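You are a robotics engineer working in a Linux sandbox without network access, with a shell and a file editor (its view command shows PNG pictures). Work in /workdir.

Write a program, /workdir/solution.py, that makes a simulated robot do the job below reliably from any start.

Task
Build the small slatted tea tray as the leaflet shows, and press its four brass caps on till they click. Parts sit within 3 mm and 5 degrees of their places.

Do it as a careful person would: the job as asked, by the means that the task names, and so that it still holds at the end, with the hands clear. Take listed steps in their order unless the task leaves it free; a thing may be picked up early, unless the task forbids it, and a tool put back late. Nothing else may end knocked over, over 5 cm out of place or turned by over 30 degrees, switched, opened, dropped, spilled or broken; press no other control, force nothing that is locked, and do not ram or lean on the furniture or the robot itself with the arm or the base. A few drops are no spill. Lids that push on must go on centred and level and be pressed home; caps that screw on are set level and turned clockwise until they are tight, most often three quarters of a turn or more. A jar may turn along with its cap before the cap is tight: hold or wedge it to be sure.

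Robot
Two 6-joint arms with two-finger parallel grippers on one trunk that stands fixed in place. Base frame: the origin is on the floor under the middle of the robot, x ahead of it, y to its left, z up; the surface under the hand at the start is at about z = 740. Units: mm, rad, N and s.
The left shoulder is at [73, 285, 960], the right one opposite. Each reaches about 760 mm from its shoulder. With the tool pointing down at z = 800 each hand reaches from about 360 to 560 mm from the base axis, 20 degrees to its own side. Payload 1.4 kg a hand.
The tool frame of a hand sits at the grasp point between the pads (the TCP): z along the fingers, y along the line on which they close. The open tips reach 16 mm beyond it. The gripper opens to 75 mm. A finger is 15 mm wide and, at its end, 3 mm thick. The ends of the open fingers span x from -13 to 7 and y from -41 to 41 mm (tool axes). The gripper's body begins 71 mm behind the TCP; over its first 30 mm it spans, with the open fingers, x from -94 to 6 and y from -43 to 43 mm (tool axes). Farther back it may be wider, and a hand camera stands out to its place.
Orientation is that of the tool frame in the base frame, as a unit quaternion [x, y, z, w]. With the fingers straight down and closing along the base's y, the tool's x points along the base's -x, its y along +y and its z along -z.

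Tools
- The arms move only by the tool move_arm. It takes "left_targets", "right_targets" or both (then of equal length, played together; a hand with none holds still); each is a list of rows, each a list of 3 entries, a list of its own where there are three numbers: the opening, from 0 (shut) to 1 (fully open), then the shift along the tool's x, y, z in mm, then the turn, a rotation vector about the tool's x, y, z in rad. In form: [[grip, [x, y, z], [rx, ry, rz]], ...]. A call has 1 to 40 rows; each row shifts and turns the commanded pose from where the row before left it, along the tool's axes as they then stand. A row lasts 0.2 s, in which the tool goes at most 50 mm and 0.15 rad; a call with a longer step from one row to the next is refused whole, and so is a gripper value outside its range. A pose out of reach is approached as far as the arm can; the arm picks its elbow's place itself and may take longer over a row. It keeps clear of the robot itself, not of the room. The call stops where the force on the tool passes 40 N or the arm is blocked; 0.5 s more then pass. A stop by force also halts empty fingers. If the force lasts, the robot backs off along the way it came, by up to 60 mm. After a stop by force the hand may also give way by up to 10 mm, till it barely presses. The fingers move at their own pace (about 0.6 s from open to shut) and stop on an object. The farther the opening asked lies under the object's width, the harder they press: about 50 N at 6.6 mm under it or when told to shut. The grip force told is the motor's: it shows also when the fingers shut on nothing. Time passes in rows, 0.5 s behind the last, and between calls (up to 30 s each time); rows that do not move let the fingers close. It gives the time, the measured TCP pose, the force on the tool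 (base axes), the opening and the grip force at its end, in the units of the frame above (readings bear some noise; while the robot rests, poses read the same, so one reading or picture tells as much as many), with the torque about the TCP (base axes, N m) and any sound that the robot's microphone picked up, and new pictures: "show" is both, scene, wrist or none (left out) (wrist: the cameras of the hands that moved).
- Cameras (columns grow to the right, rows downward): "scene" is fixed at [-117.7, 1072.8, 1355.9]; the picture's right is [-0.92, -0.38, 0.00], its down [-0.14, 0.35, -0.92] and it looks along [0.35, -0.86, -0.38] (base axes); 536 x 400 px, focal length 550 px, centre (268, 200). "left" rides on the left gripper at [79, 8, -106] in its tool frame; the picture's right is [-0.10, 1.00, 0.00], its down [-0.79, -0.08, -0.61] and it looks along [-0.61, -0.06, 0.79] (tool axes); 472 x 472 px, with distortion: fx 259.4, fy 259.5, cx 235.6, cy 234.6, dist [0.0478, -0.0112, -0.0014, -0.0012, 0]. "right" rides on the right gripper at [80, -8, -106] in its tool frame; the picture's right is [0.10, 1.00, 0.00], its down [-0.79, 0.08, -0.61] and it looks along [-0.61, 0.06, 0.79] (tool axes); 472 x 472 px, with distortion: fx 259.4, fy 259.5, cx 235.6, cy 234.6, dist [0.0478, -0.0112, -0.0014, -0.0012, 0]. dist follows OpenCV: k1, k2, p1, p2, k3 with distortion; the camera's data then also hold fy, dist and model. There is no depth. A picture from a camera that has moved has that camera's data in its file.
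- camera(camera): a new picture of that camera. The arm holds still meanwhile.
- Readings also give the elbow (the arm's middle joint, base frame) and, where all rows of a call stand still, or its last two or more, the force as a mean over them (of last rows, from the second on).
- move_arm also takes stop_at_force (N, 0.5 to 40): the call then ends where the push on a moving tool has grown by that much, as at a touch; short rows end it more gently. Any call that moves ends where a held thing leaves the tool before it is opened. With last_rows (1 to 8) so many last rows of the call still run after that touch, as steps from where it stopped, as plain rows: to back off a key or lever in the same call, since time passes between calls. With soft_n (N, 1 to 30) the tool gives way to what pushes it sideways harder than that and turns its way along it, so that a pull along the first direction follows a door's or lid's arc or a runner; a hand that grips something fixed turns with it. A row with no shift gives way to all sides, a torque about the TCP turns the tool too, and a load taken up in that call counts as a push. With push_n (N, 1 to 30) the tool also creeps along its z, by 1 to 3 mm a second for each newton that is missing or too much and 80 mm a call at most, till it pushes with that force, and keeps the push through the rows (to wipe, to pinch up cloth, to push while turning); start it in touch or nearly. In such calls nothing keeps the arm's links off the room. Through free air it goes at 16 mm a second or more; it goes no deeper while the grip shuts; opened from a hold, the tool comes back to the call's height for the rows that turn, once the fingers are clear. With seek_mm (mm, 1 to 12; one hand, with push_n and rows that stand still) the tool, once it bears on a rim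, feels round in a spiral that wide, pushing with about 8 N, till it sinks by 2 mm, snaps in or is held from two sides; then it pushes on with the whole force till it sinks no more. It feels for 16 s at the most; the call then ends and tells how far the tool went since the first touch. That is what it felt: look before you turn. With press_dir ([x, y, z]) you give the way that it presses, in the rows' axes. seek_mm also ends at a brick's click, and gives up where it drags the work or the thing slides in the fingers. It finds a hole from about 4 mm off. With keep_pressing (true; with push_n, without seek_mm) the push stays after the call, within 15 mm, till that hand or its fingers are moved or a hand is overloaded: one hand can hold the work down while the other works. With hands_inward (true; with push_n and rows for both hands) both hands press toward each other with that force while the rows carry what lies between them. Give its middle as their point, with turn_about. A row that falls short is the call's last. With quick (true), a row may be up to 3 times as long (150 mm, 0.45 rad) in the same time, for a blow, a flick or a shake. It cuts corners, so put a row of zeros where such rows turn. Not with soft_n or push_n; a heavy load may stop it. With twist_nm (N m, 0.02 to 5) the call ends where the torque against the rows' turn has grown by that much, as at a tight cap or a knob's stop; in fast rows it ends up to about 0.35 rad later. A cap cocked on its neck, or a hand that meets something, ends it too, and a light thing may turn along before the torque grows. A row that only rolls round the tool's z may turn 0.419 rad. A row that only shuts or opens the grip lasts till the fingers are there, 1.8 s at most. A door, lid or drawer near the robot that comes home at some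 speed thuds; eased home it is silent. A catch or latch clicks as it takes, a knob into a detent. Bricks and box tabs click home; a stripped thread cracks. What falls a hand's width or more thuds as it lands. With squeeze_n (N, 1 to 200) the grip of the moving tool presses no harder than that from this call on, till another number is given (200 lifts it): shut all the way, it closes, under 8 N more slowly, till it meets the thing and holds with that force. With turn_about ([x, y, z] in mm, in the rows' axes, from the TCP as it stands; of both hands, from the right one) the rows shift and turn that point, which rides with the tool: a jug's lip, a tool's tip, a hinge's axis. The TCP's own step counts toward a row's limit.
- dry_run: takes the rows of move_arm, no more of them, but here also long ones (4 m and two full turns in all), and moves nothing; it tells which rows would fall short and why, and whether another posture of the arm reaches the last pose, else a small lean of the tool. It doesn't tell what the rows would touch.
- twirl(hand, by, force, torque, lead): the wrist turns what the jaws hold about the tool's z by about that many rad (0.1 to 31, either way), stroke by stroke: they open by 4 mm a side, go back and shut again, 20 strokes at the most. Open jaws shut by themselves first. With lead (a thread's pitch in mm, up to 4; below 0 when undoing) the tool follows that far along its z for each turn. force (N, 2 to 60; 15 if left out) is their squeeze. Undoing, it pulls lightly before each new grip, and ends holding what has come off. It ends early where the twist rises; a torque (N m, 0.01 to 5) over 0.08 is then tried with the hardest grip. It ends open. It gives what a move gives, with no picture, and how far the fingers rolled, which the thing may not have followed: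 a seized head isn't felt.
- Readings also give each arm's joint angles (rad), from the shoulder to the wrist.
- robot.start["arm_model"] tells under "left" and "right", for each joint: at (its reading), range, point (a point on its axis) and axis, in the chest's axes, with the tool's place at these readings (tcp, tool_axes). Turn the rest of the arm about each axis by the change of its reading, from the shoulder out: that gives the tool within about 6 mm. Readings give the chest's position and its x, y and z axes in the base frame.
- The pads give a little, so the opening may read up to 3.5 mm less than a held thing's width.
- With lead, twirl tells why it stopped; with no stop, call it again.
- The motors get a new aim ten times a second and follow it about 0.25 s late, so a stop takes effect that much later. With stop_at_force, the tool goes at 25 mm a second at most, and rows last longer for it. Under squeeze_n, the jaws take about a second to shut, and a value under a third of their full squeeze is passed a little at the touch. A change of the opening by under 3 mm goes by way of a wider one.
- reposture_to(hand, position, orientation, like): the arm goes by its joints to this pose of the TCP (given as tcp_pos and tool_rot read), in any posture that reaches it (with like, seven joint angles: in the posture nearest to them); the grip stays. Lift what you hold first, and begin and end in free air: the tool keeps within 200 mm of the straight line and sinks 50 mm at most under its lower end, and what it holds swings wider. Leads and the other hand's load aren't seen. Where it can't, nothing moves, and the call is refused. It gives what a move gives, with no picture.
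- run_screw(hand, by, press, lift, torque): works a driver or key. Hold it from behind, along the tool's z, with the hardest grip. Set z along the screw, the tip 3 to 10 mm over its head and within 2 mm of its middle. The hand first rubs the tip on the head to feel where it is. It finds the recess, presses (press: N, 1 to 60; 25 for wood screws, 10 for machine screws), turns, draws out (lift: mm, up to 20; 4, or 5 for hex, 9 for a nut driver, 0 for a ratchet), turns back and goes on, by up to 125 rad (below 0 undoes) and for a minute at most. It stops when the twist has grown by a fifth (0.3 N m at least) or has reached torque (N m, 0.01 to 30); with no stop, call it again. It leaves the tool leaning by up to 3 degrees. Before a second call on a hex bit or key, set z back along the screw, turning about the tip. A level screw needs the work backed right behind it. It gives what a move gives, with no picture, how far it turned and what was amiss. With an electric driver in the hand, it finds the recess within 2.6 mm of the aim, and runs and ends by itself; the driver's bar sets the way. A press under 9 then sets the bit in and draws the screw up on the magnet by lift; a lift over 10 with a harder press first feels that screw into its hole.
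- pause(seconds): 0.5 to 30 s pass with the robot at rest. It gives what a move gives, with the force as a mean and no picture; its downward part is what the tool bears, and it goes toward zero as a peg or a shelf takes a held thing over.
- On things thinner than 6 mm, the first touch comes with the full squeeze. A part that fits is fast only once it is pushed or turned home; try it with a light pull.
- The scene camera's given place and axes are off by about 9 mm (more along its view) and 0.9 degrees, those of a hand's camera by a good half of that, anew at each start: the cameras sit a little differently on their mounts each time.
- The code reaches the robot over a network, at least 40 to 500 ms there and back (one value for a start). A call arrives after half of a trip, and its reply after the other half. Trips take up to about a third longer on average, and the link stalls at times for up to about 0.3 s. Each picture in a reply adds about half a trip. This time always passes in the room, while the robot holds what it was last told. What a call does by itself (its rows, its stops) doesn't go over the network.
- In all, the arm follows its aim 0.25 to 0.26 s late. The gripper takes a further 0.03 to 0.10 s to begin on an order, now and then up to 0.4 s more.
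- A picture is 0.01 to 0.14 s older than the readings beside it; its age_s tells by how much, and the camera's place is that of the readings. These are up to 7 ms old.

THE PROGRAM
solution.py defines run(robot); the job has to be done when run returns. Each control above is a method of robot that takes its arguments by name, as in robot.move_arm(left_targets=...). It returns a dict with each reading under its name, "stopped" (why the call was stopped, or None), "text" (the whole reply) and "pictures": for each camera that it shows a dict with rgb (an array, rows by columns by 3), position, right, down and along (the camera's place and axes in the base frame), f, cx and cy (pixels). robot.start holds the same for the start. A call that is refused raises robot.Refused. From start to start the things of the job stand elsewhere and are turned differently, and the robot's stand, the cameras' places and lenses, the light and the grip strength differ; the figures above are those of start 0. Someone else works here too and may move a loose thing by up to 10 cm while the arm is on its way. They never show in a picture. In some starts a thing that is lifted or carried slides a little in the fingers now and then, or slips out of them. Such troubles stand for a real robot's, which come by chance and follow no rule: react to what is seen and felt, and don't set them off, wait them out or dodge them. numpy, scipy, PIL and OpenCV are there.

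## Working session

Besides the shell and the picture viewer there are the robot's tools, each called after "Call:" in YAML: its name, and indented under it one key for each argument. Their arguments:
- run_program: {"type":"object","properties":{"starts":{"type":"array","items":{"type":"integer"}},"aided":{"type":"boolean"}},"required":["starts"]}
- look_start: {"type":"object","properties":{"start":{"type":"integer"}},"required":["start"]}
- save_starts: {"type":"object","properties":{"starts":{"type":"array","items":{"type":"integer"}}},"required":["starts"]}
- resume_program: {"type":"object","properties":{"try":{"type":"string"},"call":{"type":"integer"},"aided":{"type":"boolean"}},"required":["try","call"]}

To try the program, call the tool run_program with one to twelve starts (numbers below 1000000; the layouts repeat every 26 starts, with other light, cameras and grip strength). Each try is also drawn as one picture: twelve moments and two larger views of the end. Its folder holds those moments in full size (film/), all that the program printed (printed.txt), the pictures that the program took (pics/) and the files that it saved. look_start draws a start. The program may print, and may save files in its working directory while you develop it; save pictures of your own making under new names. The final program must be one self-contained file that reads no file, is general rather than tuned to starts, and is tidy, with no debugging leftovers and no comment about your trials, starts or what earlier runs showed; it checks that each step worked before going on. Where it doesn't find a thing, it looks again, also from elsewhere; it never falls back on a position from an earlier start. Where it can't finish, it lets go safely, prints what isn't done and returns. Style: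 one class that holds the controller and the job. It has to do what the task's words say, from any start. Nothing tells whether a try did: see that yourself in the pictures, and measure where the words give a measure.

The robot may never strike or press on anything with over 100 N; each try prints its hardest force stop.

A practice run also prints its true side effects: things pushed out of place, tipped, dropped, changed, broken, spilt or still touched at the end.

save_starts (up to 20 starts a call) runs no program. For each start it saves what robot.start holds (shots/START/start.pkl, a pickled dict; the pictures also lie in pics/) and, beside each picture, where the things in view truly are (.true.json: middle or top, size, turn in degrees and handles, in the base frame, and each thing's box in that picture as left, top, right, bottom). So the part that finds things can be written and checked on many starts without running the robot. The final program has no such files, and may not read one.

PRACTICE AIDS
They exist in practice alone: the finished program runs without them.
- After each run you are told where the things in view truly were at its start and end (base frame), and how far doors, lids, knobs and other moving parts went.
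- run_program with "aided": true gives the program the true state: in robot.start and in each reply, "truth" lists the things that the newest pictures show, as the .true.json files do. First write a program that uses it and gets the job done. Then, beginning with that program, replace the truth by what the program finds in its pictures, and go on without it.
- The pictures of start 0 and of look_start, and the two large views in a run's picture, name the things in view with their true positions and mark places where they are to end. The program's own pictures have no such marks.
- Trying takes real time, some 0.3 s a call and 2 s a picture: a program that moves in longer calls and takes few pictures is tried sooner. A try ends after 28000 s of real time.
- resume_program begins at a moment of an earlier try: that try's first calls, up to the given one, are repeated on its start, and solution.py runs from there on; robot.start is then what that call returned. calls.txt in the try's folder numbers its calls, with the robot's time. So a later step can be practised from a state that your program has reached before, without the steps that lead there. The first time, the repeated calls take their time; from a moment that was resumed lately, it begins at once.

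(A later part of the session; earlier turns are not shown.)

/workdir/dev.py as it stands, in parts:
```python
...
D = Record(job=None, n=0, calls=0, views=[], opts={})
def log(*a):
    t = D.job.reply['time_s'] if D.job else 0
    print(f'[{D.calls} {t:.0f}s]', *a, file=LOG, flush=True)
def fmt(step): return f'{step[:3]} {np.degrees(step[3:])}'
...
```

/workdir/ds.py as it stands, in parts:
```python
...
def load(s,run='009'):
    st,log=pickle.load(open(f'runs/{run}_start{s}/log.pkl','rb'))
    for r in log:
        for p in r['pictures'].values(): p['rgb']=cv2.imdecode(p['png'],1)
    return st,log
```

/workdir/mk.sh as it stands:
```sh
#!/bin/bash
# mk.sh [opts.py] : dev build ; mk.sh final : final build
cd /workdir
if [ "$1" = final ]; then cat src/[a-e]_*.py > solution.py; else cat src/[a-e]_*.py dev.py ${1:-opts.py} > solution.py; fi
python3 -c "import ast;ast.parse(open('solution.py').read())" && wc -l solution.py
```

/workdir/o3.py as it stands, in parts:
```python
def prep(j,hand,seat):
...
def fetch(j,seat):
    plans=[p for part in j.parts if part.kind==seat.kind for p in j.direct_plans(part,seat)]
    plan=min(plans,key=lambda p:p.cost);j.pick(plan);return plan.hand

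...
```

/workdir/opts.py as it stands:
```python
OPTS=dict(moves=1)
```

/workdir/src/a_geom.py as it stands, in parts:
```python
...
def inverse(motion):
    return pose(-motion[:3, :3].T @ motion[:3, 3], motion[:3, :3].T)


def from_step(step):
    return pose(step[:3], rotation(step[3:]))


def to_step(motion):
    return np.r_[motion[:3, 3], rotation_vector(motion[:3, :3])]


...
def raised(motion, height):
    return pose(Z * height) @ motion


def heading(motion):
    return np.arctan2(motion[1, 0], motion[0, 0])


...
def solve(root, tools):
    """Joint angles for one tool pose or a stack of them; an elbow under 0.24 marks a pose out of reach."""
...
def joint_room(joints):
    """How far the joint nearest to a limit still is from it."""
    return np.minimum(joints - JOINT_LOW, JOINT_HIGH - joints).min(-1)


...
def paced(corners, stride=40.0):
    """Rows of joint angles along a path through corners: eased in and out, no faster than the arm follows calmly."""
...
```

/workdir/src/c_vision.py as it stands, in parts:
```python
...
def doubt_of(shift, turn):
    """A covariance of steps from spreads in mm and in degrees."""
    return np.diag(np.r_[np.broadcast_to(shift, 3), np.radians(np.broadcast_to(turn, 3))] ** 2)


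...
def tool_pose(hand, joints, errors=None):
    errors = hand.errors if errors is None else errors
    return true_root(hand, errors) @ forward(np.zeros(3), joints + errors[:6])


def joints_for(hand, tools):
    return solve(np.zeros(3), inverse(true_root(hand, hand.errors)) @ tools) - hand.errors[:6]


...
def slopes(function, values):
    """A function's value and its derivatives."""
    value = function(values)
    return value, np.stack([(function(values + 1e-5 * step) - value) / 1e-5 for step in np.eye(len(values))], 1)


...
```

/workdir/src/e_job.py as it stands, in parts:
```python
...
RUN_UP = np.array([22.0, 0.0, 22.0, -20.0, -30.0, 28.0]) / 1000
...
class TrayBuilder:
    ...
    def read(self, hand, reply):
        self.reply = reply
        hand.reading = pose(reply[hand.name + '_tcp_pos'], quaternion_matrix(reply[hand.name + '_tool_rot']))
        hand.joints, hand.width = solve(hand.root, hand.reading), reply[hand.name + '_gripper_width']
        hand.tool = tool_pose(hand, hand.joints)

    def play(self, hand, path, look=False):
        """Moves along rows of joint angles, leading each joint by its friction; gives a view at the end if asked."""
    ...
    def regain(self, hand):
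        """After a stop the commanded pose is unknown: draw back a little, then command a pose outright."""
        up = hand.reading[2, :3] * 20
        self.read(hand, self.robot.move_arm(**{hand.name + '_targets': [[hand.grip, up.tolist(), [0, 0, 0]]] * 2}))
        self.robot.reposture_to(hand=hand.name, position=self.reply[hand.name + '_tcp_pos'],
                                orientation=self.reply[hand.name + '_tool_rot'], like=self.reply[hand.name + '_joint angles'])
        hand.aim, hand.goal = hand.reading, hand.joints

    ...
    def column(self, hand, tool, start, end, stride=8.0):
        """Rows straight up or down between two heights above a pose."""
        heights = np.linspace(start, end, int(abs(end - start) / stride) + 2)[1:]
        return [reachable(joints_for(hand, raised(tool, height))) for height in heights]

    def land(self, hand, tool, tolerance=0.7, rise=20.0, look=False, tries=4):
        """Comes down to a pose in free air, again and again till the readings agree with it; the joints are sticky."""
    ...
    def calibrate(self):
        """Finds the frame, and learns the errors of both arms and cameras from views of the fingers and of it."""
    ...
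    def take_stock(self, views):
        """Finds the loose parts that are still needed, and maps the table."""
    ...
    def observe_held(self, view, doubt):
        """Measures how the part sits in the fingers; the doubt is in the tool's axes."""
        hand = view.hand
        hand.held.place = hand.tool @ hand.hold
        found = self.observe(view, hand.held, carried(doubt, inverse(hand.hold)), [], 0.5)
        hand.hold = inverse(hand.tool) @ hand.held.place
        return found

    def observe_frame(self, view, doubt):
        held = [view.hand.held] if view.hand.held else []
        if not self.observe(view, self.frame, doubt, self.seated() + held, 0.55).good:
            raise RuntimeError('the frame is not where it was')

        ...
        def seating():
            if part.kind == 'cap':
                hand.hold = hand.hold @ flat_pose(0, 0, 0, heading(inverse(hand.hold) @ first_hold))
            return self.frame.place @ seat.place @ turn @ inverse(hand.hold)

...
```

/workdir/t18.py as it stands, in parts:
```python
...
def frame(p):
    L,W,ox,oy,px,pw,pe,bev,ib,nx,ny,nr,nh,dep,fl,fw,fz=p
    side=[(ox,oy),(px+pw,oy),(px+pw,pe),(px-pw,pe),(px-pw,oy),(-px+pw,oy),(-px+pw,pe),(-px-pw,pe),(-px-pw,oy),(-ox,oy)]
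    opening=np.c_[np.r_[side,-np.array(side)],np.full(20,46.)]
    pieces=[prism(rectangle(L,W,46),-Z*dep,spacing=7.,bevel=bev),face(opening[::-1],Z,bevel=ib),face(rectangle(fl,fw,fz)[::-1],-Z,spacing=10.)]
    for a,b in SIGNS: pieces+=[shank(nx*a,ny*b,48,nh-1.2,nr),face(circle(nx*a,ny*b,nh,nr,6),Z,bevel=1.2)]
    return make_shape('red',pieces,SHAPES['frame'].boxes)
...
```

```bash
cd /workdir && for s in 8 5 12; do echo == $s; grep -E "TRY (slat|rail)|PICK (slat|rail)|joints" runs/018_start$s/log.txt | cut -d']' -f2- | cut -c1-125 | tail -n +3; done; for s in 8 5 12; do echo == $s; sed -n '/PICK cap/,$p' runs/018_start$s/log.txt | grep -v "frame sup" | cut -d']' -f2- | cut -c1-140 | grep -v '^ *$' | awk -v s=$s 'NR<=11 || (s!=8 && /play|click/)' | cut -c1-260; done
```

```text
== 8
 PICK slat left cost 0.0 at [312.2 271.2 745.2] tool [-25.    0.   20.3] z [0. 0.] spot None
 joints [-0.7  0.9  1.2  1.  -0.  -0.2]
 TRY slat A 2 | [-0.3 -0.8  2.7] [-0.3  0.1  0.1] | [ 0.2 -0.8 -5.8] [-0.3  0.1  0.2] | [ -0.5  -0.2 -12. ]
 TRY slat C 2 | [-2.5 -0.1  6.8] [0.  2.3 0.1] | [ -1.    0.4 -12.9] [-0.1  0.3 -0. ] | [ -1.2   0.5 -14.3]
 TRY slat A 2 | [-0.3 -0.4  1.1] [-0.2  0.3  0.2] | [ 0.5 -0.1 -6.7] [-0.2  0.2  0.2] | [ -0.   -0.4 -11.5]
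 TRY slat C 2 | [-2.5  0.3  6.7] [0.1 2.5 0.1] | [ -1.6  -0.  -14.6] [-0.1  0.7 -0.3] | [ -1.1  -0.  -14.6]
 TRY slat A 2 | [ 0.5 -0.1  2.9] [ 0.  -0.2 -0. ] | [-0.2 -0.3 -7. ] [-0.  -0.1  0. ] | [ -0.2  -0.5 -12.1]
 TRY slat C 2 | [-2.2  0.2  7.4] [-0.   2.4  0.2] | [ -1.1   0.2 -14.2] [-0.1  0.3  0.1] | [ -1.    0.4 -14.6]
 TRY slat A 1 | [-0.1  0.4  2.4] [0.1 0.  0.2] | [ 1.   0.4 -6.2] [ 0.1 -0.1  0.2] | [ 0.8  0.1 -8.6]
 TRY slat C 2 | [-2.6  0.3  6. ] [0.  2.6 0. ] | [ -0.8   0.5 -13.9] [-0.1  0.5 -0. ] | [ -0.9   0.4 -14.2]
 TRY slat C 2 | [-3.4 -0.3  5.8] [0.1 2.6 0.1] | [ -1.5   0.5 -14.3] [-0.1  0.6 -0.2] | [ -0.9   0.2 -14.5]
 PICK rail right cost 0.2 at [ 383.1 -262.3  745.8] tool [-1.9  0.  18. ] z [12.  0.] spot None
 joints [ 1.   0.9  1.1  0.8 -0.1 -0.4]
 TRY rail A 2 | [0.4 0.2 4.3] [ 0.1  0.2 -0.1] | [ 1.3  0.3 -6.3] [ 0.1 -0.  -0.1] | [  1.1   0.4 -17. ]
 TRY rail A 0 | [-0.3 -0.6  3.9] [ 0.  -0.1 -0.2] | [-1.8 -0.6 -0.8] [-0.2  0.3 -0.1] | [-1.8 -0.6 -0.8]
 TRY rail A 0 | [-0.  -0.2  2.2] [-0.2  0.  -0. ] | [-0.7 -0.3 -1.2] [-0.3  0.1 -0. ] | [-0.7 -0.3 -1.2]
 TRY rail A 0 | [0.2 0.2 3.1] [-0.1 -0.  -0.2] | [-0.2  0.3 -1. ] [-0.1 -0.  -0.2] | [-0.2  0.3 -1. ]
 TRY rail A 2 | [-0.  -0.3  2.8] [-0.1 -0.1 -0.3] | [ 1.   0.2 -6.4] [-0.1 -0.4 -0.3] | [  1.1   0.5 -17.7]
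 TRY rail A 2 | [-0.1  0.   2.3] [-0.1 -0.   0.1] | [ 1.1  0.2 -6.9] [-0.1 -0.3  0.1] | [  1.    0.5 -18.1]
 joints [ 1.1  0.8  1.3  1.  -0.   1. ]
== 5
 PICK slat left cost 0.0 at [329.9 252.2 746.9] tool [-25.    0.   20.3] z [0. 0.] spot None
 joints [-0.7  0.8  1.4  0.9 -0.   0.7]
 TRY slat A 2 | [0.3 0.  3.6] [-0.2 -0.2 -0. ] | [ 0.4 -0.1 -5.7] [-0.3 -0.3 -0. ] | [  0.7  -0.2 -10.9]
 TRY slat C 1 | [-3.2 -0.8  7.6] [-0.1  2.5 -0.4] | [-0.5  2.1 -6.7] [ 0.5  0.2 -0.2] | [-0.4  1.7 -6.7]
 TRY slat A 2 | [ 0.2 -0.1  4.3] [-0.1  0.   0.1] | [ 0.4  0.2 -4.6] [-0.1  0.   0.1] | [ 0.2 -0.3 -9.6]
 TRY slat C 1 | [-2.3  0.6  8.5] [-0.1  2.4  0.1] | [ 2.8 -0.7 -7.3] [ 0.2 -0.6  0.1] | [ 3.  -0.9 -8.3]
 TRY slat A 0 | [-1.3  0.8  2.7] [-0.2  0.1  0.1] | [-1.3  0.7 -1.8] [-0.1  0.2  0.1] | [-1.3  0.7 -1.8]
 TRY slat C 2 | [-1.8  1.1  7.7] [-0.2  2.6  0.3] | [-0.4 -0.4 -9. ] [ 0.1 -0.1 -0.1] | [  0.2  -0.9 -10.1]
 TRY slat A 2 | [-0.6  0.1  5. ] [-0.2  0.2  0.1] | [ 0.7 -0.7 -5.5] [-0.2  0.   0.2] | [  0.5  -0.2 -10.1]
 TRY slat C 2 | [-2.   0.3  7.7] [-0.3  2.3 -0. ] | [-0.3  1.1 -8. ] [0.5 0.3 0. ] | [ 0.1 -0.4 -9.8]
 TRY slat C 0 | [-2.7 -0.2  8.8] [-0.1  2.6  0. ] | [ 2.2 -0.8 -6. ] [ 0.1 -0.7  0.3] | [ 2.2 -0.8 -6. ]
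 TRY slat A 1 | [-1.5 -0.2  3.9] [0.1 0.3 0.2] | [ 0.2 -0.3 -4.8] [-0.3 -0.1  0.3] | [-0.1 -0.3 -8.7]
 TRY slat C 2 | [-2.1 -0.3  7.6] [-0.3  2.4 -0.2] | [ 3.4  0.  -7.1] [ 0.3 -0.5 -0.1] | [ 3.9 -0.7 -9.2]
 PICK rail right cost 1.6 at [ 240.9 -515.8  737.8] tool [-1.9 -1.5 17.4] z [12.   7.8] spot None
 joints [ 1.   0.9  1.3  1.2 -0.1  0.5]
 TRY rail A 2 | [ 0.6 -0.2  4. ] [ 0.1 -0.3 -0.1] | [-0.8 -0.  -5.1] [ 0.2 -0.1  0. ] | [ -1.   -0.2 -16.6]
 TRY rail A 0 | [0.6 0.2 3.8] [ 0.1  0.2 -0.1] | [-1.2  0.1 -4.1] [0.1 0.4 0. ] | [-1.2  0.1 -4.1]
 TRY rail A 2 | [ 0.3 -0.3  3.9] [-0.1 -0.2 -0.1] | [-1.2  0.  -5.6] [ 0.  -0.   0.1] | [ -1.   -0.4 -16.4]
 TRY rail A 0 | [1.  0.1 5.5] [ 0.  -0.1  0.1] | [0.4 0.4 1.9] [ 0.  -0.1  0.1] | [0.4 0.4 1.9]
 TRY rail A 0 | [0.2 0.1 5.3] [-0.1 -0.2  0.2] | [-0.9 -0.6 -2.7] [-0.1  0.   0.3] | [-0.9 -0.6 -2.7]
 TRY rail A 2 | [-0.4  0.   5. ] [-0.1 -0.1 -0. ] | [-0.9 -0.4 -5. ] [-0.  -0.   0.1] | [ -1.2  -0.6 -16.2]
 joints [ 0.7  0.4  2.   0.7  0.  -1.7]
== 12
 PICK slat left cost 0.0 at [256.7 172.7 747. ] tool [25.9 -0.  20.7] z [-6.  0.] spot None
 joints [-0.8  1.   1.1  1.   0.   0.4]
 TRY slat A 0 | [-0.8 -0.   4.1] [ 0.4  0.2 -0.1] | [-1.1  0.1  2.7] [ 0.4  0.4 -0.1] | [-1.1  0.1  2.7]
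 TRY slat C 0 | [-1.7 -0.7  4.6] [ 0.2  2.5 -0.2] | [-2.5 -0.4  3.5] [-0.3  1.1 -0.1] | [-2.5 -0.4  3.5]
 TRY slat A 0 | [0.  1.6 4.2] [ 0.3  0.5 -0.2] | [ 0.2  1.4 -1. ] [ 0.3  0.6 -0.2] | [ 0.2  1.4 -1. ]
 TRY slat C 0 | [-1.1  0.2  3.4] [-0.1  2.6 -0.3] | [-1.4  0.4 -0.2] [ 0.1  0.7 -0.3] | [-1.4  0.4 -0.2]
 TRY slat A 0 | [0.8 0.7 2.1] [ 0.   0.2 -0.2] | [0.4 0.9 0.7] [ 0.2  0.5 -0.3] | [0.4 0.9 0.7]
 TRY slat C 0 | [-1.3 -1.7  2. ] [-0.3  2.3  0. ] | [-3.7  0.6 -0.6] [ 0.2  1.1 -0.1] | [-3.7  0.6 -0.6]
 TRY slat A 0 | [-10.1   5.8  -0.4] [ 1.3  2.8 -0.2] | [-8.5  5.1  0.3] [ 1.1  2.4 -0.2] | [-8.5  5.1  0.3]
 TRY slat C 1 | [-13.1   5.4   3.8] [ 0.9  5.2 -0.2] | [-6.5  2.1 -6.5] [ 1.   3.1 -0.3] | [-9.7  3.6 -4.8]
 TRY slat C 1 | [-10.7   3.1  -0.9] [ 1.4  5.5 -0. ] | [-6.7  1.9 -9.2] [ 1.3  3.9 -0.2] | [-10.4   3.7  -5.9]
 TRY slat A 1 | [-9.9  2.8 -6.8] [ 2.4  6.3 -0. ] | [-11.4   3.7  -7. ] [ 2.5  6.4 -0. ] | [-13.    4.2  -6. ]
 TRY slat C 2 | [-9.9  3.  -2.5] [ 2.   7.5 -0.1] | [-8.5  2.9 -8.6] [ 2.8  7.1 -0.2] | [ -3.5   0.5 -15.3]
 PICK rail right cost 0.0 at [ 397.9 -322.8  743.6] tool [ 0.   0.  17.3] z [0. 0.] spot None
 joints [ 1.   0.6  1.8  0.7 -0.   0.2]
 TRY rail A 2 | [-0.5 -0.6  1.8] [0.2 0.6 0.2] | [ 0.  -0.5 -9.5] [0.1 0.2 0.2] | [  0.2  -0.5 -16.1]
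 TRY rail A 2 | [-0.6 -0.9  0.8] [ 0.2 -0.2  0.1] | [-0.  -0.9 -9.5] [ 0.2 -0.2  0.2] | [  0.1  -0.2 -15.6]
 TRY rail A 2 | [ 0.5 -0.5  1.1] [-0.1 -0.1  0.1] | [-0.1 -1.2 -9.7] [-0.  -0.1  0.2] | [  0.1  -1.  -17.9]
 TRY rail A 2 | [-0.3 -0.4  1.1] [0.2 0.1 0.1] | [-0.4 -0.7 -9.6] [0.2 0.1 0.1] | [ -0.2  -1.  -16.2]
 TRY rail A 0 | [-0.4  0.5  1.9] [0.5 0.  0.2] | [-0.1 -0.2 -3.6] [ 0.3  0.1 -0.1] | [-0.1 -0.2 -3.6]
 TRY rail A 0 | [0.7 0.5 0.1] [ 0.2 -0.   0. ] | [ 0.1 -0.  -0.3] [0.3 0.1 0.2] | [ 0.1 -0.  -0.3]
 TRY rail A 2 | [-0.4  0.   0.8] [ 0.3 -0.1  0.2] | [-0.7 -0.3 -7.1] [ 0.1 -0.   0.1] | [ -0.6  -0.6 -18.7]
 joints [ 1.   0.2  2.2  0.6 -0.   1.7]
== 8
 PICK cap right cost 0.0 at [ 332.6 -411.7  741.9] tool [ 0.   0.  18.3] z [0. 0.] spot None
   v98 cap sup 0.73 col 0.62 n 19 moved [-0.7 -0.6 -0.9] [-0.3 -0.3  0.1] sd [0.8 0.2 2.1] 
   v99 cap sup 0.81 col 0.69 n 20 moved [ 1.4  0.4 -1.7] [-0.1 -0.1  0.1] sd [0.6 0.2 1.2] 
   v100 cap sup 1.00 col 0.60 n 8 moved [-0.   0.3  0.5] [0.1 0.1 0. ] sd [0.7 0.3 1. ] 
   v101 cap sup 1.00 col 0.48 n 8 moved [-0.1  0.1  0.1] [0.  0.1 0. ] sd [0.7 0.2 1. ] 
 joints [ 1.1  0.8  1.3  1.  -0.   1. ]
   v102 cap sup 1.00 col 0.49 n 8 moved [ 0.1  0.  -0.1] [ 0. -0.  0.] sd [0.5 0.2 0.7] 
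 TRY cap A 0 | [-0.1  0.4  2.4] [ 0.2 -0.1 -0. ] | [ 1.1  0.4 -1.4] [0.  0.  0.2] | [ 1.1  0.4 -1.4]
   v103 cap sup 1.00 col 0.48 n 8 moved [ 0.1  0.  -0.1] [ 0. -0.  0.] sd [0.5 0.2 0.7] 
 TRY cap A 0 | [1.  0.3 2.9] [-0.1 -0.2  0.1] | [ 1.3  0.4 -1.6] [-0.3 -0.4  0.2] | [ 1.3  0.4 -1.6]
   v104 cap sup 1.00 col 0.47 n 8 moved [ 0.   0.  -0.1] [ 0. -0.  0.] sd [0.5 0.2 0.7] 
== 5
 PICK cap right cost 0.0 at [ 450.4 -169.8  740. ] tool [ 0.   0.  18.3] z [0. 0.] spot None
   v107 cap sup 0.75 col 0.70 n 18 moved [ 0.5 -0.9 -1.8] [ 0.5 -0.5  0. ] sd [0.9 0.2 2.4] 
   v108 cap sup 0.99 col 0.69 n 20 moved [ 1.1  0.3 -1.3] [-0.5 -0.5  0.1] sd [0.7 0.2 1.3] 
   v109 cap sup 1.00 col 0.53 n 8 moved [0.5 0.3 0.1] [ 0.1 -0.4 -0. ] sd [0.8 0.3 1.1] 
   v110 cap sup 1.00 col 0.52 n 8 moved [ 0.1  0.1 -0.1] [ 0.  -0.1  0. ] sd [0.7 0.2 1.1] 
 joints [ 0.7  0.4  2.   0.7  0.  -1.7]
   v111 cap sup 0.95 col 0.54 n 8 moved [-0.   0.1  0. ] [ 0. -0.  0.] sd [0.5 0.2 0.7] 
 TRY cap A 1 | [-1.1  1.3  5.5] [-0.1  0.   0.2] | [-1.1  1.2 -3.7] [-0.  -0.1  0. ] | [-1.1  1.2 -3.7]
   v112 cap sup 0.95 col 0.52 n 8 moved [ 0.   0.1 -0.1] [ 0.  -0.1  0. ] sd [0.5 0.2 0.7] 
 TRY cap A 1 | [-0.1  0.3  3.8] [-0.3 -0.2  0.1] | [-0.4  0.5 -3.7] [-0.3 -0.2  0.1] | [-0.4  0.5 -3.7]
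   v113 cap sup 0.94 col 0.52 n 8 moved [ 0.  0. -0.] [ 0.  -0.1 -0. ] sd [0.5 0.2 0.7] 
     play 3 z 78.0 off [-0.1  1.   3.2] q [ 3.8 -5.5 -7.9 13.3 -2.6 -1.5] F [-2. -3.  5.] w 14.7
     play 3 z 72.0 off [0.1 1.2 9.1] q [  3.4 -20.1 -15.   33.1  -1.9  -2.8] F [0. 0. 9.] w 14.7
     play 3 z 66.0 off [ 0.5  1.4 14.7] q [  2.9 -31.9 -25.   55.1  -1.9   0.5] F [ 0. -2. 12.] w 14.7
     play 3 z 60.0 off [ 0.2  2.  20.6] q [  0.2 -45.9 -31.1  74.4   7.    2.2] F [-1. -3. 16.] w 14.7
     play 3 z 54.0 off [ 0.4  2.2 26.3] q [ -2.3 -60.6 -36.2  92.   12.2   4.6] F [-1. -5. 19.] w 14.7
     play 3 z 48.0 off [ 0.4  2.7 32. ] q [ -6.1 -76.  -39.1 107.8  21.8   5.5] F [-2. -5. 24.] w 14.7
     play 3 z 42.0 off [ 0.3  3.1 37. ] q [ -7.  -87.8 -45.5 127.6  25.5   6.5] F [-3. -7. 26.] w 14.7
     play 3 z 36.0 off [-0.6  8.9 36.8] q [ -7.6 -84.1 -40.8 106.6  58.6  12.8] F [-1. -5. 25.] w 14.7
     play 3 z 30.0 off [-1.4  8.6 39.5] q [ -8.7 -90.  -45.3 124.8  61.9  12.5] F [-2. -7. 27.] w 14.7
     play 3 z 24.0 off [-1.6  8.7 45. ] q [  -8.2 -106.4  -48.3  144.2   61.9   12.1] F [-2. -8. 32.] w 14.7
     play 5 z 78.0 off [1.6 1.6 3.5] q [ -4.2 -11.1   3.1  -8.2  10.2   6.2] F [ 0. -1. -2.] w 14.7
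     play 1 z 78.0 off [3.2 2.3 4.8] q [ -3.7 -10.1  -5.5  -2.    6.4   5.6] F [ 0. -0. -3.] w 20.5
     play 5 z 128.0 off [2.4 0.9 3.8] q [-5.  -8.1 -3.9 -1.9  4.9  7. ] F [-0.  0. -4.] w 20.5
== 12
 PICK cap right cost 0.0 at [ 302.6 -495.5  740. ] tool [ 0.   0.  18.3] z [0. 0.] spot None
   v111 cap sup 0.80 col 0.64 n 19 moved [ 1.5 -1.3 -3.5] [-0.  -0.8  0. ] sd [0.8 0.2 2.1] 
   v112 cap sup 0.86 col 0.70 n 20 moved [0.5 0.5 0.1] [-0.1 -0.3  0. ] sd [0.7 0.2 1.4] 
   v113 cap sup 0.91 col 0.42 n 11 moved [-1.2  0.4 -0.1] [0.3 0.6 0. ] sd [0.7 0.2 1.2] 
   v114 cap sup 1.00 col 0.37 n 10 moved [ 0.4 -0.  -0.5] [-0.  -0.3 -0. ] sd [0.7 0.2 1.1] 
 joints [ 1.   0.2  2.2  0.6 -0.   1.7]
   v115 cap sup 0.54 col 0.35 n 11 moved [-0.4  0.1  0.3] [0.  0.3 0. ] sd [0.6 0.3 0.8] 
 TRY cap A 1 | [-0.4  0.1  1.7] [ 0.1  0.3 -0.1] | [-0.5  0.2 -3.3] [ 0.1  0.3 -0.1] | [-0.5  0.2 -3.3]
   v116 cap sup 0.57 col 0.33 n 11 moved [0.  0.  0.1] [ 0. -0.  0.] sd [0.6 0.3 0.8] 
 TRY cap A 0 | [ 0.4 -0.1  2. ] [0.1 0.  0.3] | [-0.6 -0.7 -2.8] [0.  0.1 0.1] | [-0.6 -0.7 -2.8]
   v117 cap sup 0.69 col 0.36 n 10 moved [0.  0.1 0. ] [ 0. -0. -0.] sd [0.6 0.2 0.8] 
     play 3 z 82.8 off [-0.1  0.2  5.8] q [  6.5 -13.5  -9.2  21.  -10.1 -11. ] F [-1. -1.  7.] w 14.7
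     play 3 z 76.8 off [ 0.4 -0.2 11.4] q [  5.1 -28.5 -17.4  43.5 -12.   -9.5] F [-2. -0. 12.] w 14.7
     play 3 z 70.8 off [ 0.6  0.  17.3] q [  6.8 -43.7 -26.4  66.5 -15.9 -11. ] F [-3. -1. 14.] w 14.7
     play 3 z 64.8 off [ 0.8  0.1 23.2] q [  6.8 -61.3 -33.4  88.6 -17.2 -10.9] F [-2. -2. 15.] w 14.7
     play 3 z 58.8 off [ 1.   0.2 29.2] q [  6.1 -77.8 -42.7 114.3 -17.2 -10.2] F [-3. -2. 15.] w 14.7
     play 3 z 52.8 off [ 1.2  0.3 35.3] q [  6.5 -95.2 -50.8 139.2 -19.1 -10.5] F [-3. -1. 14.] w 14.7
     play 3 z 46.8 off [ 1.4  0.4 41.3] q [   5.7 -112.7  -58.9  164.8  -19.1   -9.7] F [-3. -2. 15.] w 14.7
     play 3 z 40.8 off [ 1.6  0.5 47.3] q [   6.1 -132.6  -63.5  186.8  -20.4  -10. ] F [-3. -2. 15.] w 14.7
     play 3 z 34.8 off [ 1.7  0.6 53.3] q [   5.3 -151.1  -70.4  212.3  -20.3   -9.2] F [-3. -2. 14.] w 14.7
     play 3 z 28.8 off [ 1.9  0.8 59.1] q [   5.1 -169.5  -76.5  236.9  -20.3   -9. ] F [-2. -1. 14.] w 14.7
     play 5 z 82.8 off [ 4.   3.6 46.5] q [  1.1 -97.6 -94.5 171.  -15.8   1. ] F [-1.  0. -2.] w 14.7
     play 1 z 82.8 off [ 4.3  4.1 46.8] q [  2.  -98.1 -94.7 169.2 -17.1   0.1] F [-1.  0. -1.] w 20.9
     play 5 z 132.8 off [ 3.8  3.5 47.5] q [   2.5  -62.5 -127.5  168.3  -17.6   -0. ] F [ 0.  2. -1.] w 20.9
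```

```bash
cd /workdir && python3 - <<'E'
import pickle,numpy as np
np.set_printoptions(precision=1,suppress=True,linewidth=220)
o=pickle.load(open('runs/014_start5/out.pkl','rb'))
for k in range(5):
    r=np.array(o['ramp',k]);print(k);print(r[:,0].astype(int));print(r[:,1])
E
tail -5 runs/018_start5/calls.txt | cut -c1-400; grep -il "click\|thud\|sound" runs/018_start5/*.txt; grep -i "click\|thud\|sound" runs/018_start*/calls.txt | cut -c1-300 | head
```

```text
450 864.6 s move_arm
451 865.8 s move_arm
452 867.5 s move_arm
453 868.5 s move_arm
454 870.1 s move_armTraceback (most recent call last):
  File "<stdin>", line 3, in <module>
FileNotFoundError: [Errno 2] No such file or directory: 'runs/014_start5/out.pkl'
```

```bash
cd /workdir && ls runs/*/out.pkl; python3 - <<'E'
import pickle,numpy as np,glob
np.set_printoptions(precision=1,suppress=True,linewidth=220)
for f in glob.glob('runs/*/out.pkl'):
  o=pickle.load(open(f,'rb'));print(f)
  for k in range(5):
    r=np.array(o['ramp',k])
    if k==0: print(r[:,0].astype(int))
    print(k,r[:,1])
E
```

```text
runs/013_start22/out.pkl
runs/013_start5/out.pkl
runs/013_start22/out.pkl
[  0   2   4   6   8  10  12  14  16  18  20  22  24  26  28  30  32  34  36  38  40  37  34  31  28  25  22  19  16  13  10   7   4   1  -2  -5  -8 -11 -14 -17 -10   0]
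0 [  0.2   2.3   3.5   3.5   6.8   8.5   9.3  13.8  14.6  15.1  17.4  19.4  22.   23.4  25.6  27.4  30.8  30.8  33.1  34.   36.3  36.1  34.5  32.9  30.6  30.8  28.7  25.3  21.3  18.6  15.6  12.7   8.9   6.4   1.9   0.8
  -3.1  -5.4  -9.2 -10.1  -8.8  -3.8]
1 [ 0.   0.   0.3  5.2  7.7  7.6  8.1  8.3  8.3 18.7 18.4 18.6 18.9 18.9 19.1 27.1 27.3 27.1 27.5 27.6 36.9 36.6 36.5 36.5 36.7 33.5 33.9 34.2 33.8 33.8 33.2 32.5 28.4 27.5 27.3 23.7 22.7 20.3 20.2 11.  11.2 13.1]
2 [ -0.5  -0.5  -0.3  -0.1   2.2   2.9   3.8   8.3   9.2  10.3  13.5  14.2  17.8  18.   21.2  21.4  26.4  25.9  29.6  31.5  36.1  35.7  35.8  29.8  28.2  23.7  12.8  13.3   8.6   9.    0.1   1.1   0.5   0.5  -0.4  -0.6
  -8.4 -11.2 -12.4 -12.6 -12.6 -10.9]
3 [-0.4 -0.5  0.6  0.5  0.5  2.3 16.2 15.8 15.8 20.5 19.8 25.6 25.4 25.4 25.5 29.4 29.3 29.3 30.8 33.6 33.8 33.9 33.9 35.6 35.6 35.1 34.2 27.5 27.2 27.  20.9 20.9 12.1 11.9 12.   5.5  6.   6.1  1.8  2.3  2.6  7.4]
4 [ -1.8  -1.8  -0.5  -0.5  -1.8  -1.8  -1.7   2.7   2.    5.4   5.4   5.4   7.9   7.8  13.3  13.3  13.3  10.8  17.1  17.7  23.6  20.5  15.1  17.   21.9  18.9  11.3  18.4  13.2  12.8   9.2   4.6   7.5  -0.5  -1.7  -1.7
  -3.9 -16.2 -11.5 -14.5 -11.5 -16.2]
runs/013_start5/out.pkl
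[  0   2   4   6   8  10  12  14  16  18  20  22  24  26  28  30  32  34  36  38  40  37  34  31  28  25  22  19  16  13  10   7   4   1  -2  -5  -8 -11 -14 -17 -10   0]
0 [  0.2   2.3   2.3   4.9   6.5   8.3   9.2  10.8  13.6  16.1  16.7  20.2  22.8  23.   25.2  27.9  29.3  29.7  32.5  32.7  35.9  35.2  34.3  31.9  30.4  29.3  26.5  24.3  21.7  17.8  15.6  14.5   8.8   5.2   3.2  -0.5
  -1.6  -3.1  -9.6 -12.2  -8.   -4.3]
1 [ 0.2  0.4 -0.1  0.2  0.4  5.1  7.2  8.9  8.4 15.3 15.7 16.6 17.5 17.2 23.1 22.8 32.  32.  33.1 32.2 32.6 32.1 32.2 31.  30.7 30.6 30.9 28.7 28.8 29.3 28.7 28.6 27.6 26.8 27.5 21.5 19.8 19.4 19.6 11.5 12.1 16.7]
2 [ -0.5  -0.6  -0.8  -0.7   4.    7.9   7.3   6.3   6.5  11.2  16.5  20.4  19.9  19.9  18.9  25.5  24.7  24.8  29.3  28.7  29.1  29.4  28.5  23.2  23.5  23.3  22.7  17.4  16.8   5.5  -2.6  -3.9  -3.3  -6.8  -9.8 -12.5
 -17.5 -17.9 -22.  -23.5 -23.2 -18.9]
3 [ 0.4  9.2 10.8 10.9 14.3 14.2 14.2 13.9 21.5 20.9 24.9 25.1 25.1 30.2 30.1 30.1 30.3 39.3 49.1 51.1 50.8 50.9 50.8 45.5 45.2 38.2 38.4 39.3 29.3 29.8 29.9 23.4 23.5 20.6 20.8 20.8  9.3  9.7  9.7  1.3  6.2 17.4]
4 [  0.    0.   -0.5   0.5   0.4   0.4   7.7   5.1   5.7   7.4  10.6  10.   10.6  13.8  13.8  15.7  18.2  18.7  18.7  22.9  23.6  23.6  13.3  26.5  17.5  14.6  15.9  16.6  16.6  14.1   8.1   3.7   6.7   6.7   2.5   2.6
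  -9.4  -6.5 -13.2 -13.2 -11.9  -9. ]
```

```bash
cd /workdir && python3 - <<'E'
s=open('/workdir/o3.py').read()
s=s[:s.index('PLAIN=')]+'''
# x,y,z,roll,pitch,yaw,shove x,shove y
def script(m):
    if m=='A': return [(0,0,15,0,0,0,0,0),(0,0,8,0,0,0,0,0),(0,0,1,0,0,0,0,0),(0,0,-7,0,0,0,0,0)]
    if m=='E': return [(0,-2,-.3,-16,0,0,0,0),(0,-2,-.3,-16,0,0,0,3),(0,-2,-.3,-16,0,0,0,5.5),(0,-1,-3,-11,0,0,0,4.5),(0,0,-5,-5,0,0,0,3.5),(0,0,-7,0,0,0,0,2),(0,0,-8,0,0,0,0,0)]
    if m=='F': return [(0,-2,-.5,-24,0,0,0,0),(0,-2,-.5,-24,0,0,0,3),(0,-2,-.5,-24,0,0,0,5.5),(0,-1,-3,-18,0,0,0,4.5),(0,0,-4,-12,0,0,0,3.5),(0,0,-5.5,-6,0,0,0,3.5),(0,0,-7,0,0,0,0,2),(0,0,-8,0,0,0,0,0)]
    if m=='D': return [(-2.5,-2,3.2,-24,3,0,0,0),(-2.5,-2,3.2,-24,3,0,3,2),(-2.5,-2,3.2,-24,3,0,5.5,4),(-1.5,-2,1,-24,1.5,-.4,4.5,4),(-.5,-2,-1.5,-24,0,-.4,3,4),(0,-1.5,-2.5,-22,0,.3,1.5,5.5),(0,-1,-3,-18,0,.3,0,4.5),(0,0,-4,-12,0,0,0,3.5),(0,0,-5.5,-6,0,0,0,3.5),(0,0,-7,0,0,0,0,2),(0,0,-8,0,0,0,0,0)]
    if m=='S': return [(0,0,2,0,0,0,0,0)]
def main(j):
    j.take_stock(j.calibrate())
    res={}
    seat=j.seats[1];K=seat.kind
    D.opts['moves']=0;hand=fetch(j,seat);seating=prep(j,hand,seat);E=seat.entry
    def rows(steps,a,b):
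        out=[]
        for s in np.array(steps,float)*(a,b,1,b,a,a*b,a,b):
            T=seating(from_step(np.r_[s[:2],s[2]+E,0,0,0])@from_step(np.r_[0,0,0,np.radians(s[3:6]*(0,1,1))])@from_step(np.r_[0,0,0,np.radians(s[3:6]*(1,0,0))]));q=joints_for(hand,T)
            S=seating()@hand.hold
            def f(w):
                P=tool_pose(hand,np.r_[q[:3],w])@hand.hold
                return np.r_[(inverse(S)@P)[:2,3],heading(inverse(S)@P)]
            _,J=slopes(f,q[3:])
            out.append(np.r_[q[:3],q[3:]+np.linalg.solve(J,[s[6],s[7],0])])
        return out
    def state(): return to_step(inverse(seating()@hand.hold)@hand.tool@hand.hold)-[0,0,E,0,0,0]
    def trial(m):
        f0=j.frame.place
        view=j.land(hand,raised(seating(),E+6),1.5,look=True,tries=2)
        j.observe_held(view,doubt_of((1,.3,1),(.3,1.5,.3)));j.observe_frame(view,j.frame.doubt+doubt_of(2.,.8))
        d=to_step(inverse(f0)@j.frame.place);log('FRAME',np.round(np.hypot(*d[:2]),1),np.round(np.degrees(d[5]),1))
        S=script(m)
        a,b=max([(a,b) for a in(1,-1) for b in(1,-1)],key=lambda ab:min(joint_room(np.array(rows(S,*ab))).min(),.6)+.01*ab[0])
        R=rows(S,a,b);T=tool_pose(hand,R[0])
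        if m in 'EFD':
            j.land(hand,raised(T,5),.8,tries=3);j.land(hand,T,9,tries=1)
        else: j.land(hand,raised(seating(),E+3),.6,tries=3)
        s0=state();s1=s0
        if m=='A': j.play(hand,paced([hand.goal,R[0],R[0]-RUN_UP])+R)
        elif m=='S':
            r=j.robot.move_arm(**{hand.name+'_targets':[[0,[0,0,0],[0,0,0]]]*2},push_n=6,seek_mm=4,press_dir=(-hand.reading[2,:3]).round(3).tolist());j.read(hand,r)
            log('SEEK',r['text'][:700].replace('\\n',' | '))
        else:
            j.play(hand,R[1:3]);s1=state();j.play(hand,R[3:])
        s2=state();ok=s2[2]<-4
        if m=='S': j.regain(hand)
        elif ok: j.play(hand,j.column(hand,seating(),E-8,3,5))
        s3=state();r=int(ok)+int(s3[2]<7-E or m=='S' and ok);res.setdefault(m,[]).append(r)
        log('TRY',m,r,(a,b),'|',s0[:3],'|',s1[:3],'|',fmt(s2),'|',s3[:3])
        j.play(hand,j.column(hand,seating(),state()[2]+E,E+12))
    for n in range(6):
        for m in 'AEFD': trial(m)
    print({k:''.join(map(str,v)) for k,v in res.items()})
    for n in range(3): trial('S')
    print(res['S'])
OPTS=dict(main=main)
'''
open('/workdir/o3.py','w').write(s)
E
./mk.sh o3.py
```

```text
1478 solution.py
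```

Call:
run_program:
  starts: [8,5,12]
  aided: true

```text
start 8: the program ran to its end; ended at 690 s after 280 calls; force stops 0; side effects: tt bearer is still touched; picture: runs/019_start8/film.png
truly, at the start (base frame, mm): tea tray frame middle [401.0, 5.0, 773.0], turned 125.0 degrees; small drip pan middle [540.0, -260.0, 759.0], turned -90.0 degrees; tray slat middle [315.0, 270.0, 755.0], turned -90.0 degrees; tray slat middle [358.0, 270.0, 755.0], turned -90.0 degrees; tray slat middle [401.0, 270.0, 755.0], turned -90.0 degrees; tray slat middle [444.0, 270.0, 755.0], turned -90.0 degrees; tray slat middle [487.0, 270.0, 755.0], turned -90.0 degrees; tray slat middle [530.0, 270.0, 755.0], turned -90.0 degrees; notched bearer middle [579.0, 45.0, 749.0], turned -86.0 degrees; end rail middle [440.0, -234.0, 754.0], turned -94.0 degrees; notched bearer middle [630.0, 354.0, 757.0], turned -89.0 degrees; end rail middle [379.0, -260.0, 754.0], turned -90.0 degrees; brass cap middle [434.0, -403.0, 747.0], turned -40.0 degrees; brass cap middle [330.0, -407.0, 747.0], turned -140.0 degrees; brass cap middle [346.0, -257.0, 755.0], turned -81.0 degrees; brass cap middle [281.0, -402.0, 747.0], turned -109.0 degrees
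truly, at the end (base frame, mm): tea tray frame middle [397.0, 10.0, 773.0], turned 127.0 degrees; small drip pan middle [540.0, -260.0, 759.0], turned -90.0 degrees; tray slat middle [315.0, 270.0, 755.0], turned -90.0 degrees; tray slat middle [358.0, 270.0, 755.0], turned -90.0 degrees; tray slat middle [401.0, 270.0, 755.0], turned -90.0 degrees; tray slat middle [444.0, 270.0, 755.0], turned -90.0 degrees; tray slat middle [487.0, 270.0, 755.0], turned -90.0 degrees; tray slat middle [530.0, 270.0, 755.0], turned -90.0 degrees; notched bearer middle [363.0, 59.0, 808.0], turned 37.0 degrees; end rail middle [440.0, -234.0, 754.0], turned -94.0 degrees; notched bearer middle [630.0, 354.0, 757.0], turned -89.0 degrees; end rail middle [379.0, -260.0, 754.0], turned -90.0 degrees; brass cap middle [434.0, -403.0, 747.0], turned -40.0 degrees; brass cap middle [330.0, -407.0, 747.0], turned -140.0 degrees; brass cap middle [346.0, -257.0, 755.0], turned -81.0 degrees; brass cap middle [281.0, -402.0, 747.0], turned -109.0 degrees
{'A': '000000', 'E': '000202', 'F': '002000', 'D': '000020'}
[0, 2, 2]
filled --------------- 690.0 280

start 5: the program ran to its end; ended at 619 s after 292 calls; force stops 0; side effects: tt bearer is still touched; picture: runs/019_start5/film.png
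truly, at the start (base frame, mm): tea tray frame middle [392.0, 1.0, 773.0], turned 176.0 degrees; small drip pan middle [484.0, -387.0, 759.0], turned 61.0 degrees; tray slat middle [215.0, 220.0, 755.0], turned -90.0 degrees; tray slat middle [258.0, 220.0, 755.0], turned -90.0 degrees; tray slat middle [331.0, 250.0, 755.0], turned 87.0 degrees; tray slat middle [387.0, 220.0, 755.0], turned -90.0 degrees; tray slat middle [438.0, 292.0, 755.0], turned -87.0 degrees; notched bearer middle [479.0, 228.0, 757.0], turned 92.0 degrees; end rail middle [239.0, -509.0, 746.0], turned 160.0 degrees; notched bearer middle [525.0, 292.0, 757.0], turned -73.0 degrees; end rail middle [227.0, -370.0, 754.0], turned 179.0 degrees; brass cap middle [358.0, -212.0, 755.0], turned 55.0 degrees; brass cap middle [437.0, -110.0, 747.0], turned 77.0 degrees; brass cap middle [449.0, -170.0, 747.0], turned 115.0 degrees; brass cap middle [211.0, -143.0, 747.0], turned -108.0 degrees; slat board middle [365.0, 220.0, 744.0], turned -90.0 degrees
truly, at the end (base frame, mm): tea tray frame middle [393.0, 3.0, 773.0], turned 176.0 degrees; small drip pan middle [484.0, -387.0, 759.0], turned 61.0 degrees; tray slat middle [215.0, 220.0, 755.0], turned -90.0 degrees; tray slat middle [258.0, 220.0, 755.0], turned -90.0 degrees; tray slat middle [331.0, 250.0, 755.0], turned 87.0 degrees; tray slat middle [387.0, 220.0, 755.0], turned -90.0 degrees; tray slat middle [438.0, 292.0, 755.0], turned -87.0 degrees; notched bearer middle [479.0, 228.0, 757.0], turned 92.0 degrees; end rail middle [239.0, -509.0, 746.0], turned 160.0 degrees; notched bearer middle [334.0, 9.0, 807.0], turned -95.0 degrees; end rail middle [227.0, -370.0, 754.0], turned 179.0 degrees; brass cap middle [358.0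, -212.0, 755.0], turned 55.0 degrees; brass cap middle [449.0, -170.0, 747.0], turned 115.0 degrees; brass cap middle [211.0, -143.0, 747.0], turned -108.0 degrees; slat board middle [365.0, 220.0, 744.0], turned -90.0 degrees; pan board middle [360.0, -310.0, 744.0], turned -90.0 degrees
{'A': '000000', 'E': '220222', 'F': '222202', 'D': '222202'}
[0, 0, 2]
filled --------------- 619.2 292

start 12: the program ran to its end; ended at 581 s after 279 calls; force stops 0; side effects: tt bearer is still touched; picture: runs/019_start12/film.png
truly, at the start (base frame, mm): tea tray frame middle [371.0, -82.0, 773.0], turned 160.0 degrees; small drip pan middle [515.0, -426.0, 759.0], turned -4.0 degrees; tray slat middle [209.0, 249.0, 755.0], turned 93.0 degrees; tray slat middle [258.0, 170.0, 755.0], turned -90.0 degrees; tray slat middle [301.0, 170.0, 755.0], turned -90.0 degrees; tray slat middle [344.0, 170.0, 755.0], turned -90.0 degrees; tray slat middle [387.0, 170.0, 755.0], turned -90.0 degrees; tray slat middle [430.0, 170.0, 755.0], turned -90.0 degrees; notched bearer middle [564.0, 232.0, 755.0], turned 3.0 degrees; end rail middle [393.0, -318.0, 754.0], turned 171.0 degrees; notched bearer middle [516.0, 120.0, 757.0], turned -102.0 degrees; end rail middle [208.0, -498.0, 752.0], turned 61.0 degrees; brass cap middle [269.0, -311.0, 755.0], turned 39.0 degrees; brass cap middle [300.0, -491.0, 747.0], turned -166.0 degrees; brass cap middle [376.0, -412.0, 755.0], turned 16.0 degrees; brass cap middle [212.0, -190.0, 747.0], turned -162.0 degrees
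truly, at the end (base frame, mm): tea tray frame middle [371.0, -81.0, 773.0], turned 160.0 degrees; small drip pan middle [515.0, -426.0, 759.0], turned -4.0 degrees; tray slat middle [209.0, 249.0, 755.0], turned 93.0 degrees; tray slat middle [258.0, 170.0, 755.0], turned -90.0 degrees; tray slat middle [301.0, 170.0, 755.0], turned -90.0 degrees; tray slat middle [344.0, 170.0, 755.0], turned -90.0 degrees; tray slat middle [387.0, 170.0, 755.0], turned -90.0 degrees; tray slat middle [430.0, 170.0, 755.0], turned -90.0 degrees; notched bearer middle [564.0, 232.0, 755.0], turned 3.0 degrees; end rail middle [393.0, -318.0, 754.0], turned 171.0 degrees; notched bearer middle [316.0, -62.0, 805.0], turned 70.0 degrees; end rail middle [208.0, -498.0, 752.0], turned 61.0 degrees; brass cap middle [269.0, -311.0, 755.0], turned 39.0 degrees; brass cap middle [300.0, -491.0, 747.0], turned -166.0 degrees; brass cap middle [376.0, -412.0, 755.0], turned 16.0 degrees; brass cap middle [212.0, -190.0, 747.0], turned -162.0 degrees
{'A': '000000', 'E': '022000', 'F': '000000', 'D': '000110'}
[0, 0, 2]
filled --------------- 581.3 279
```

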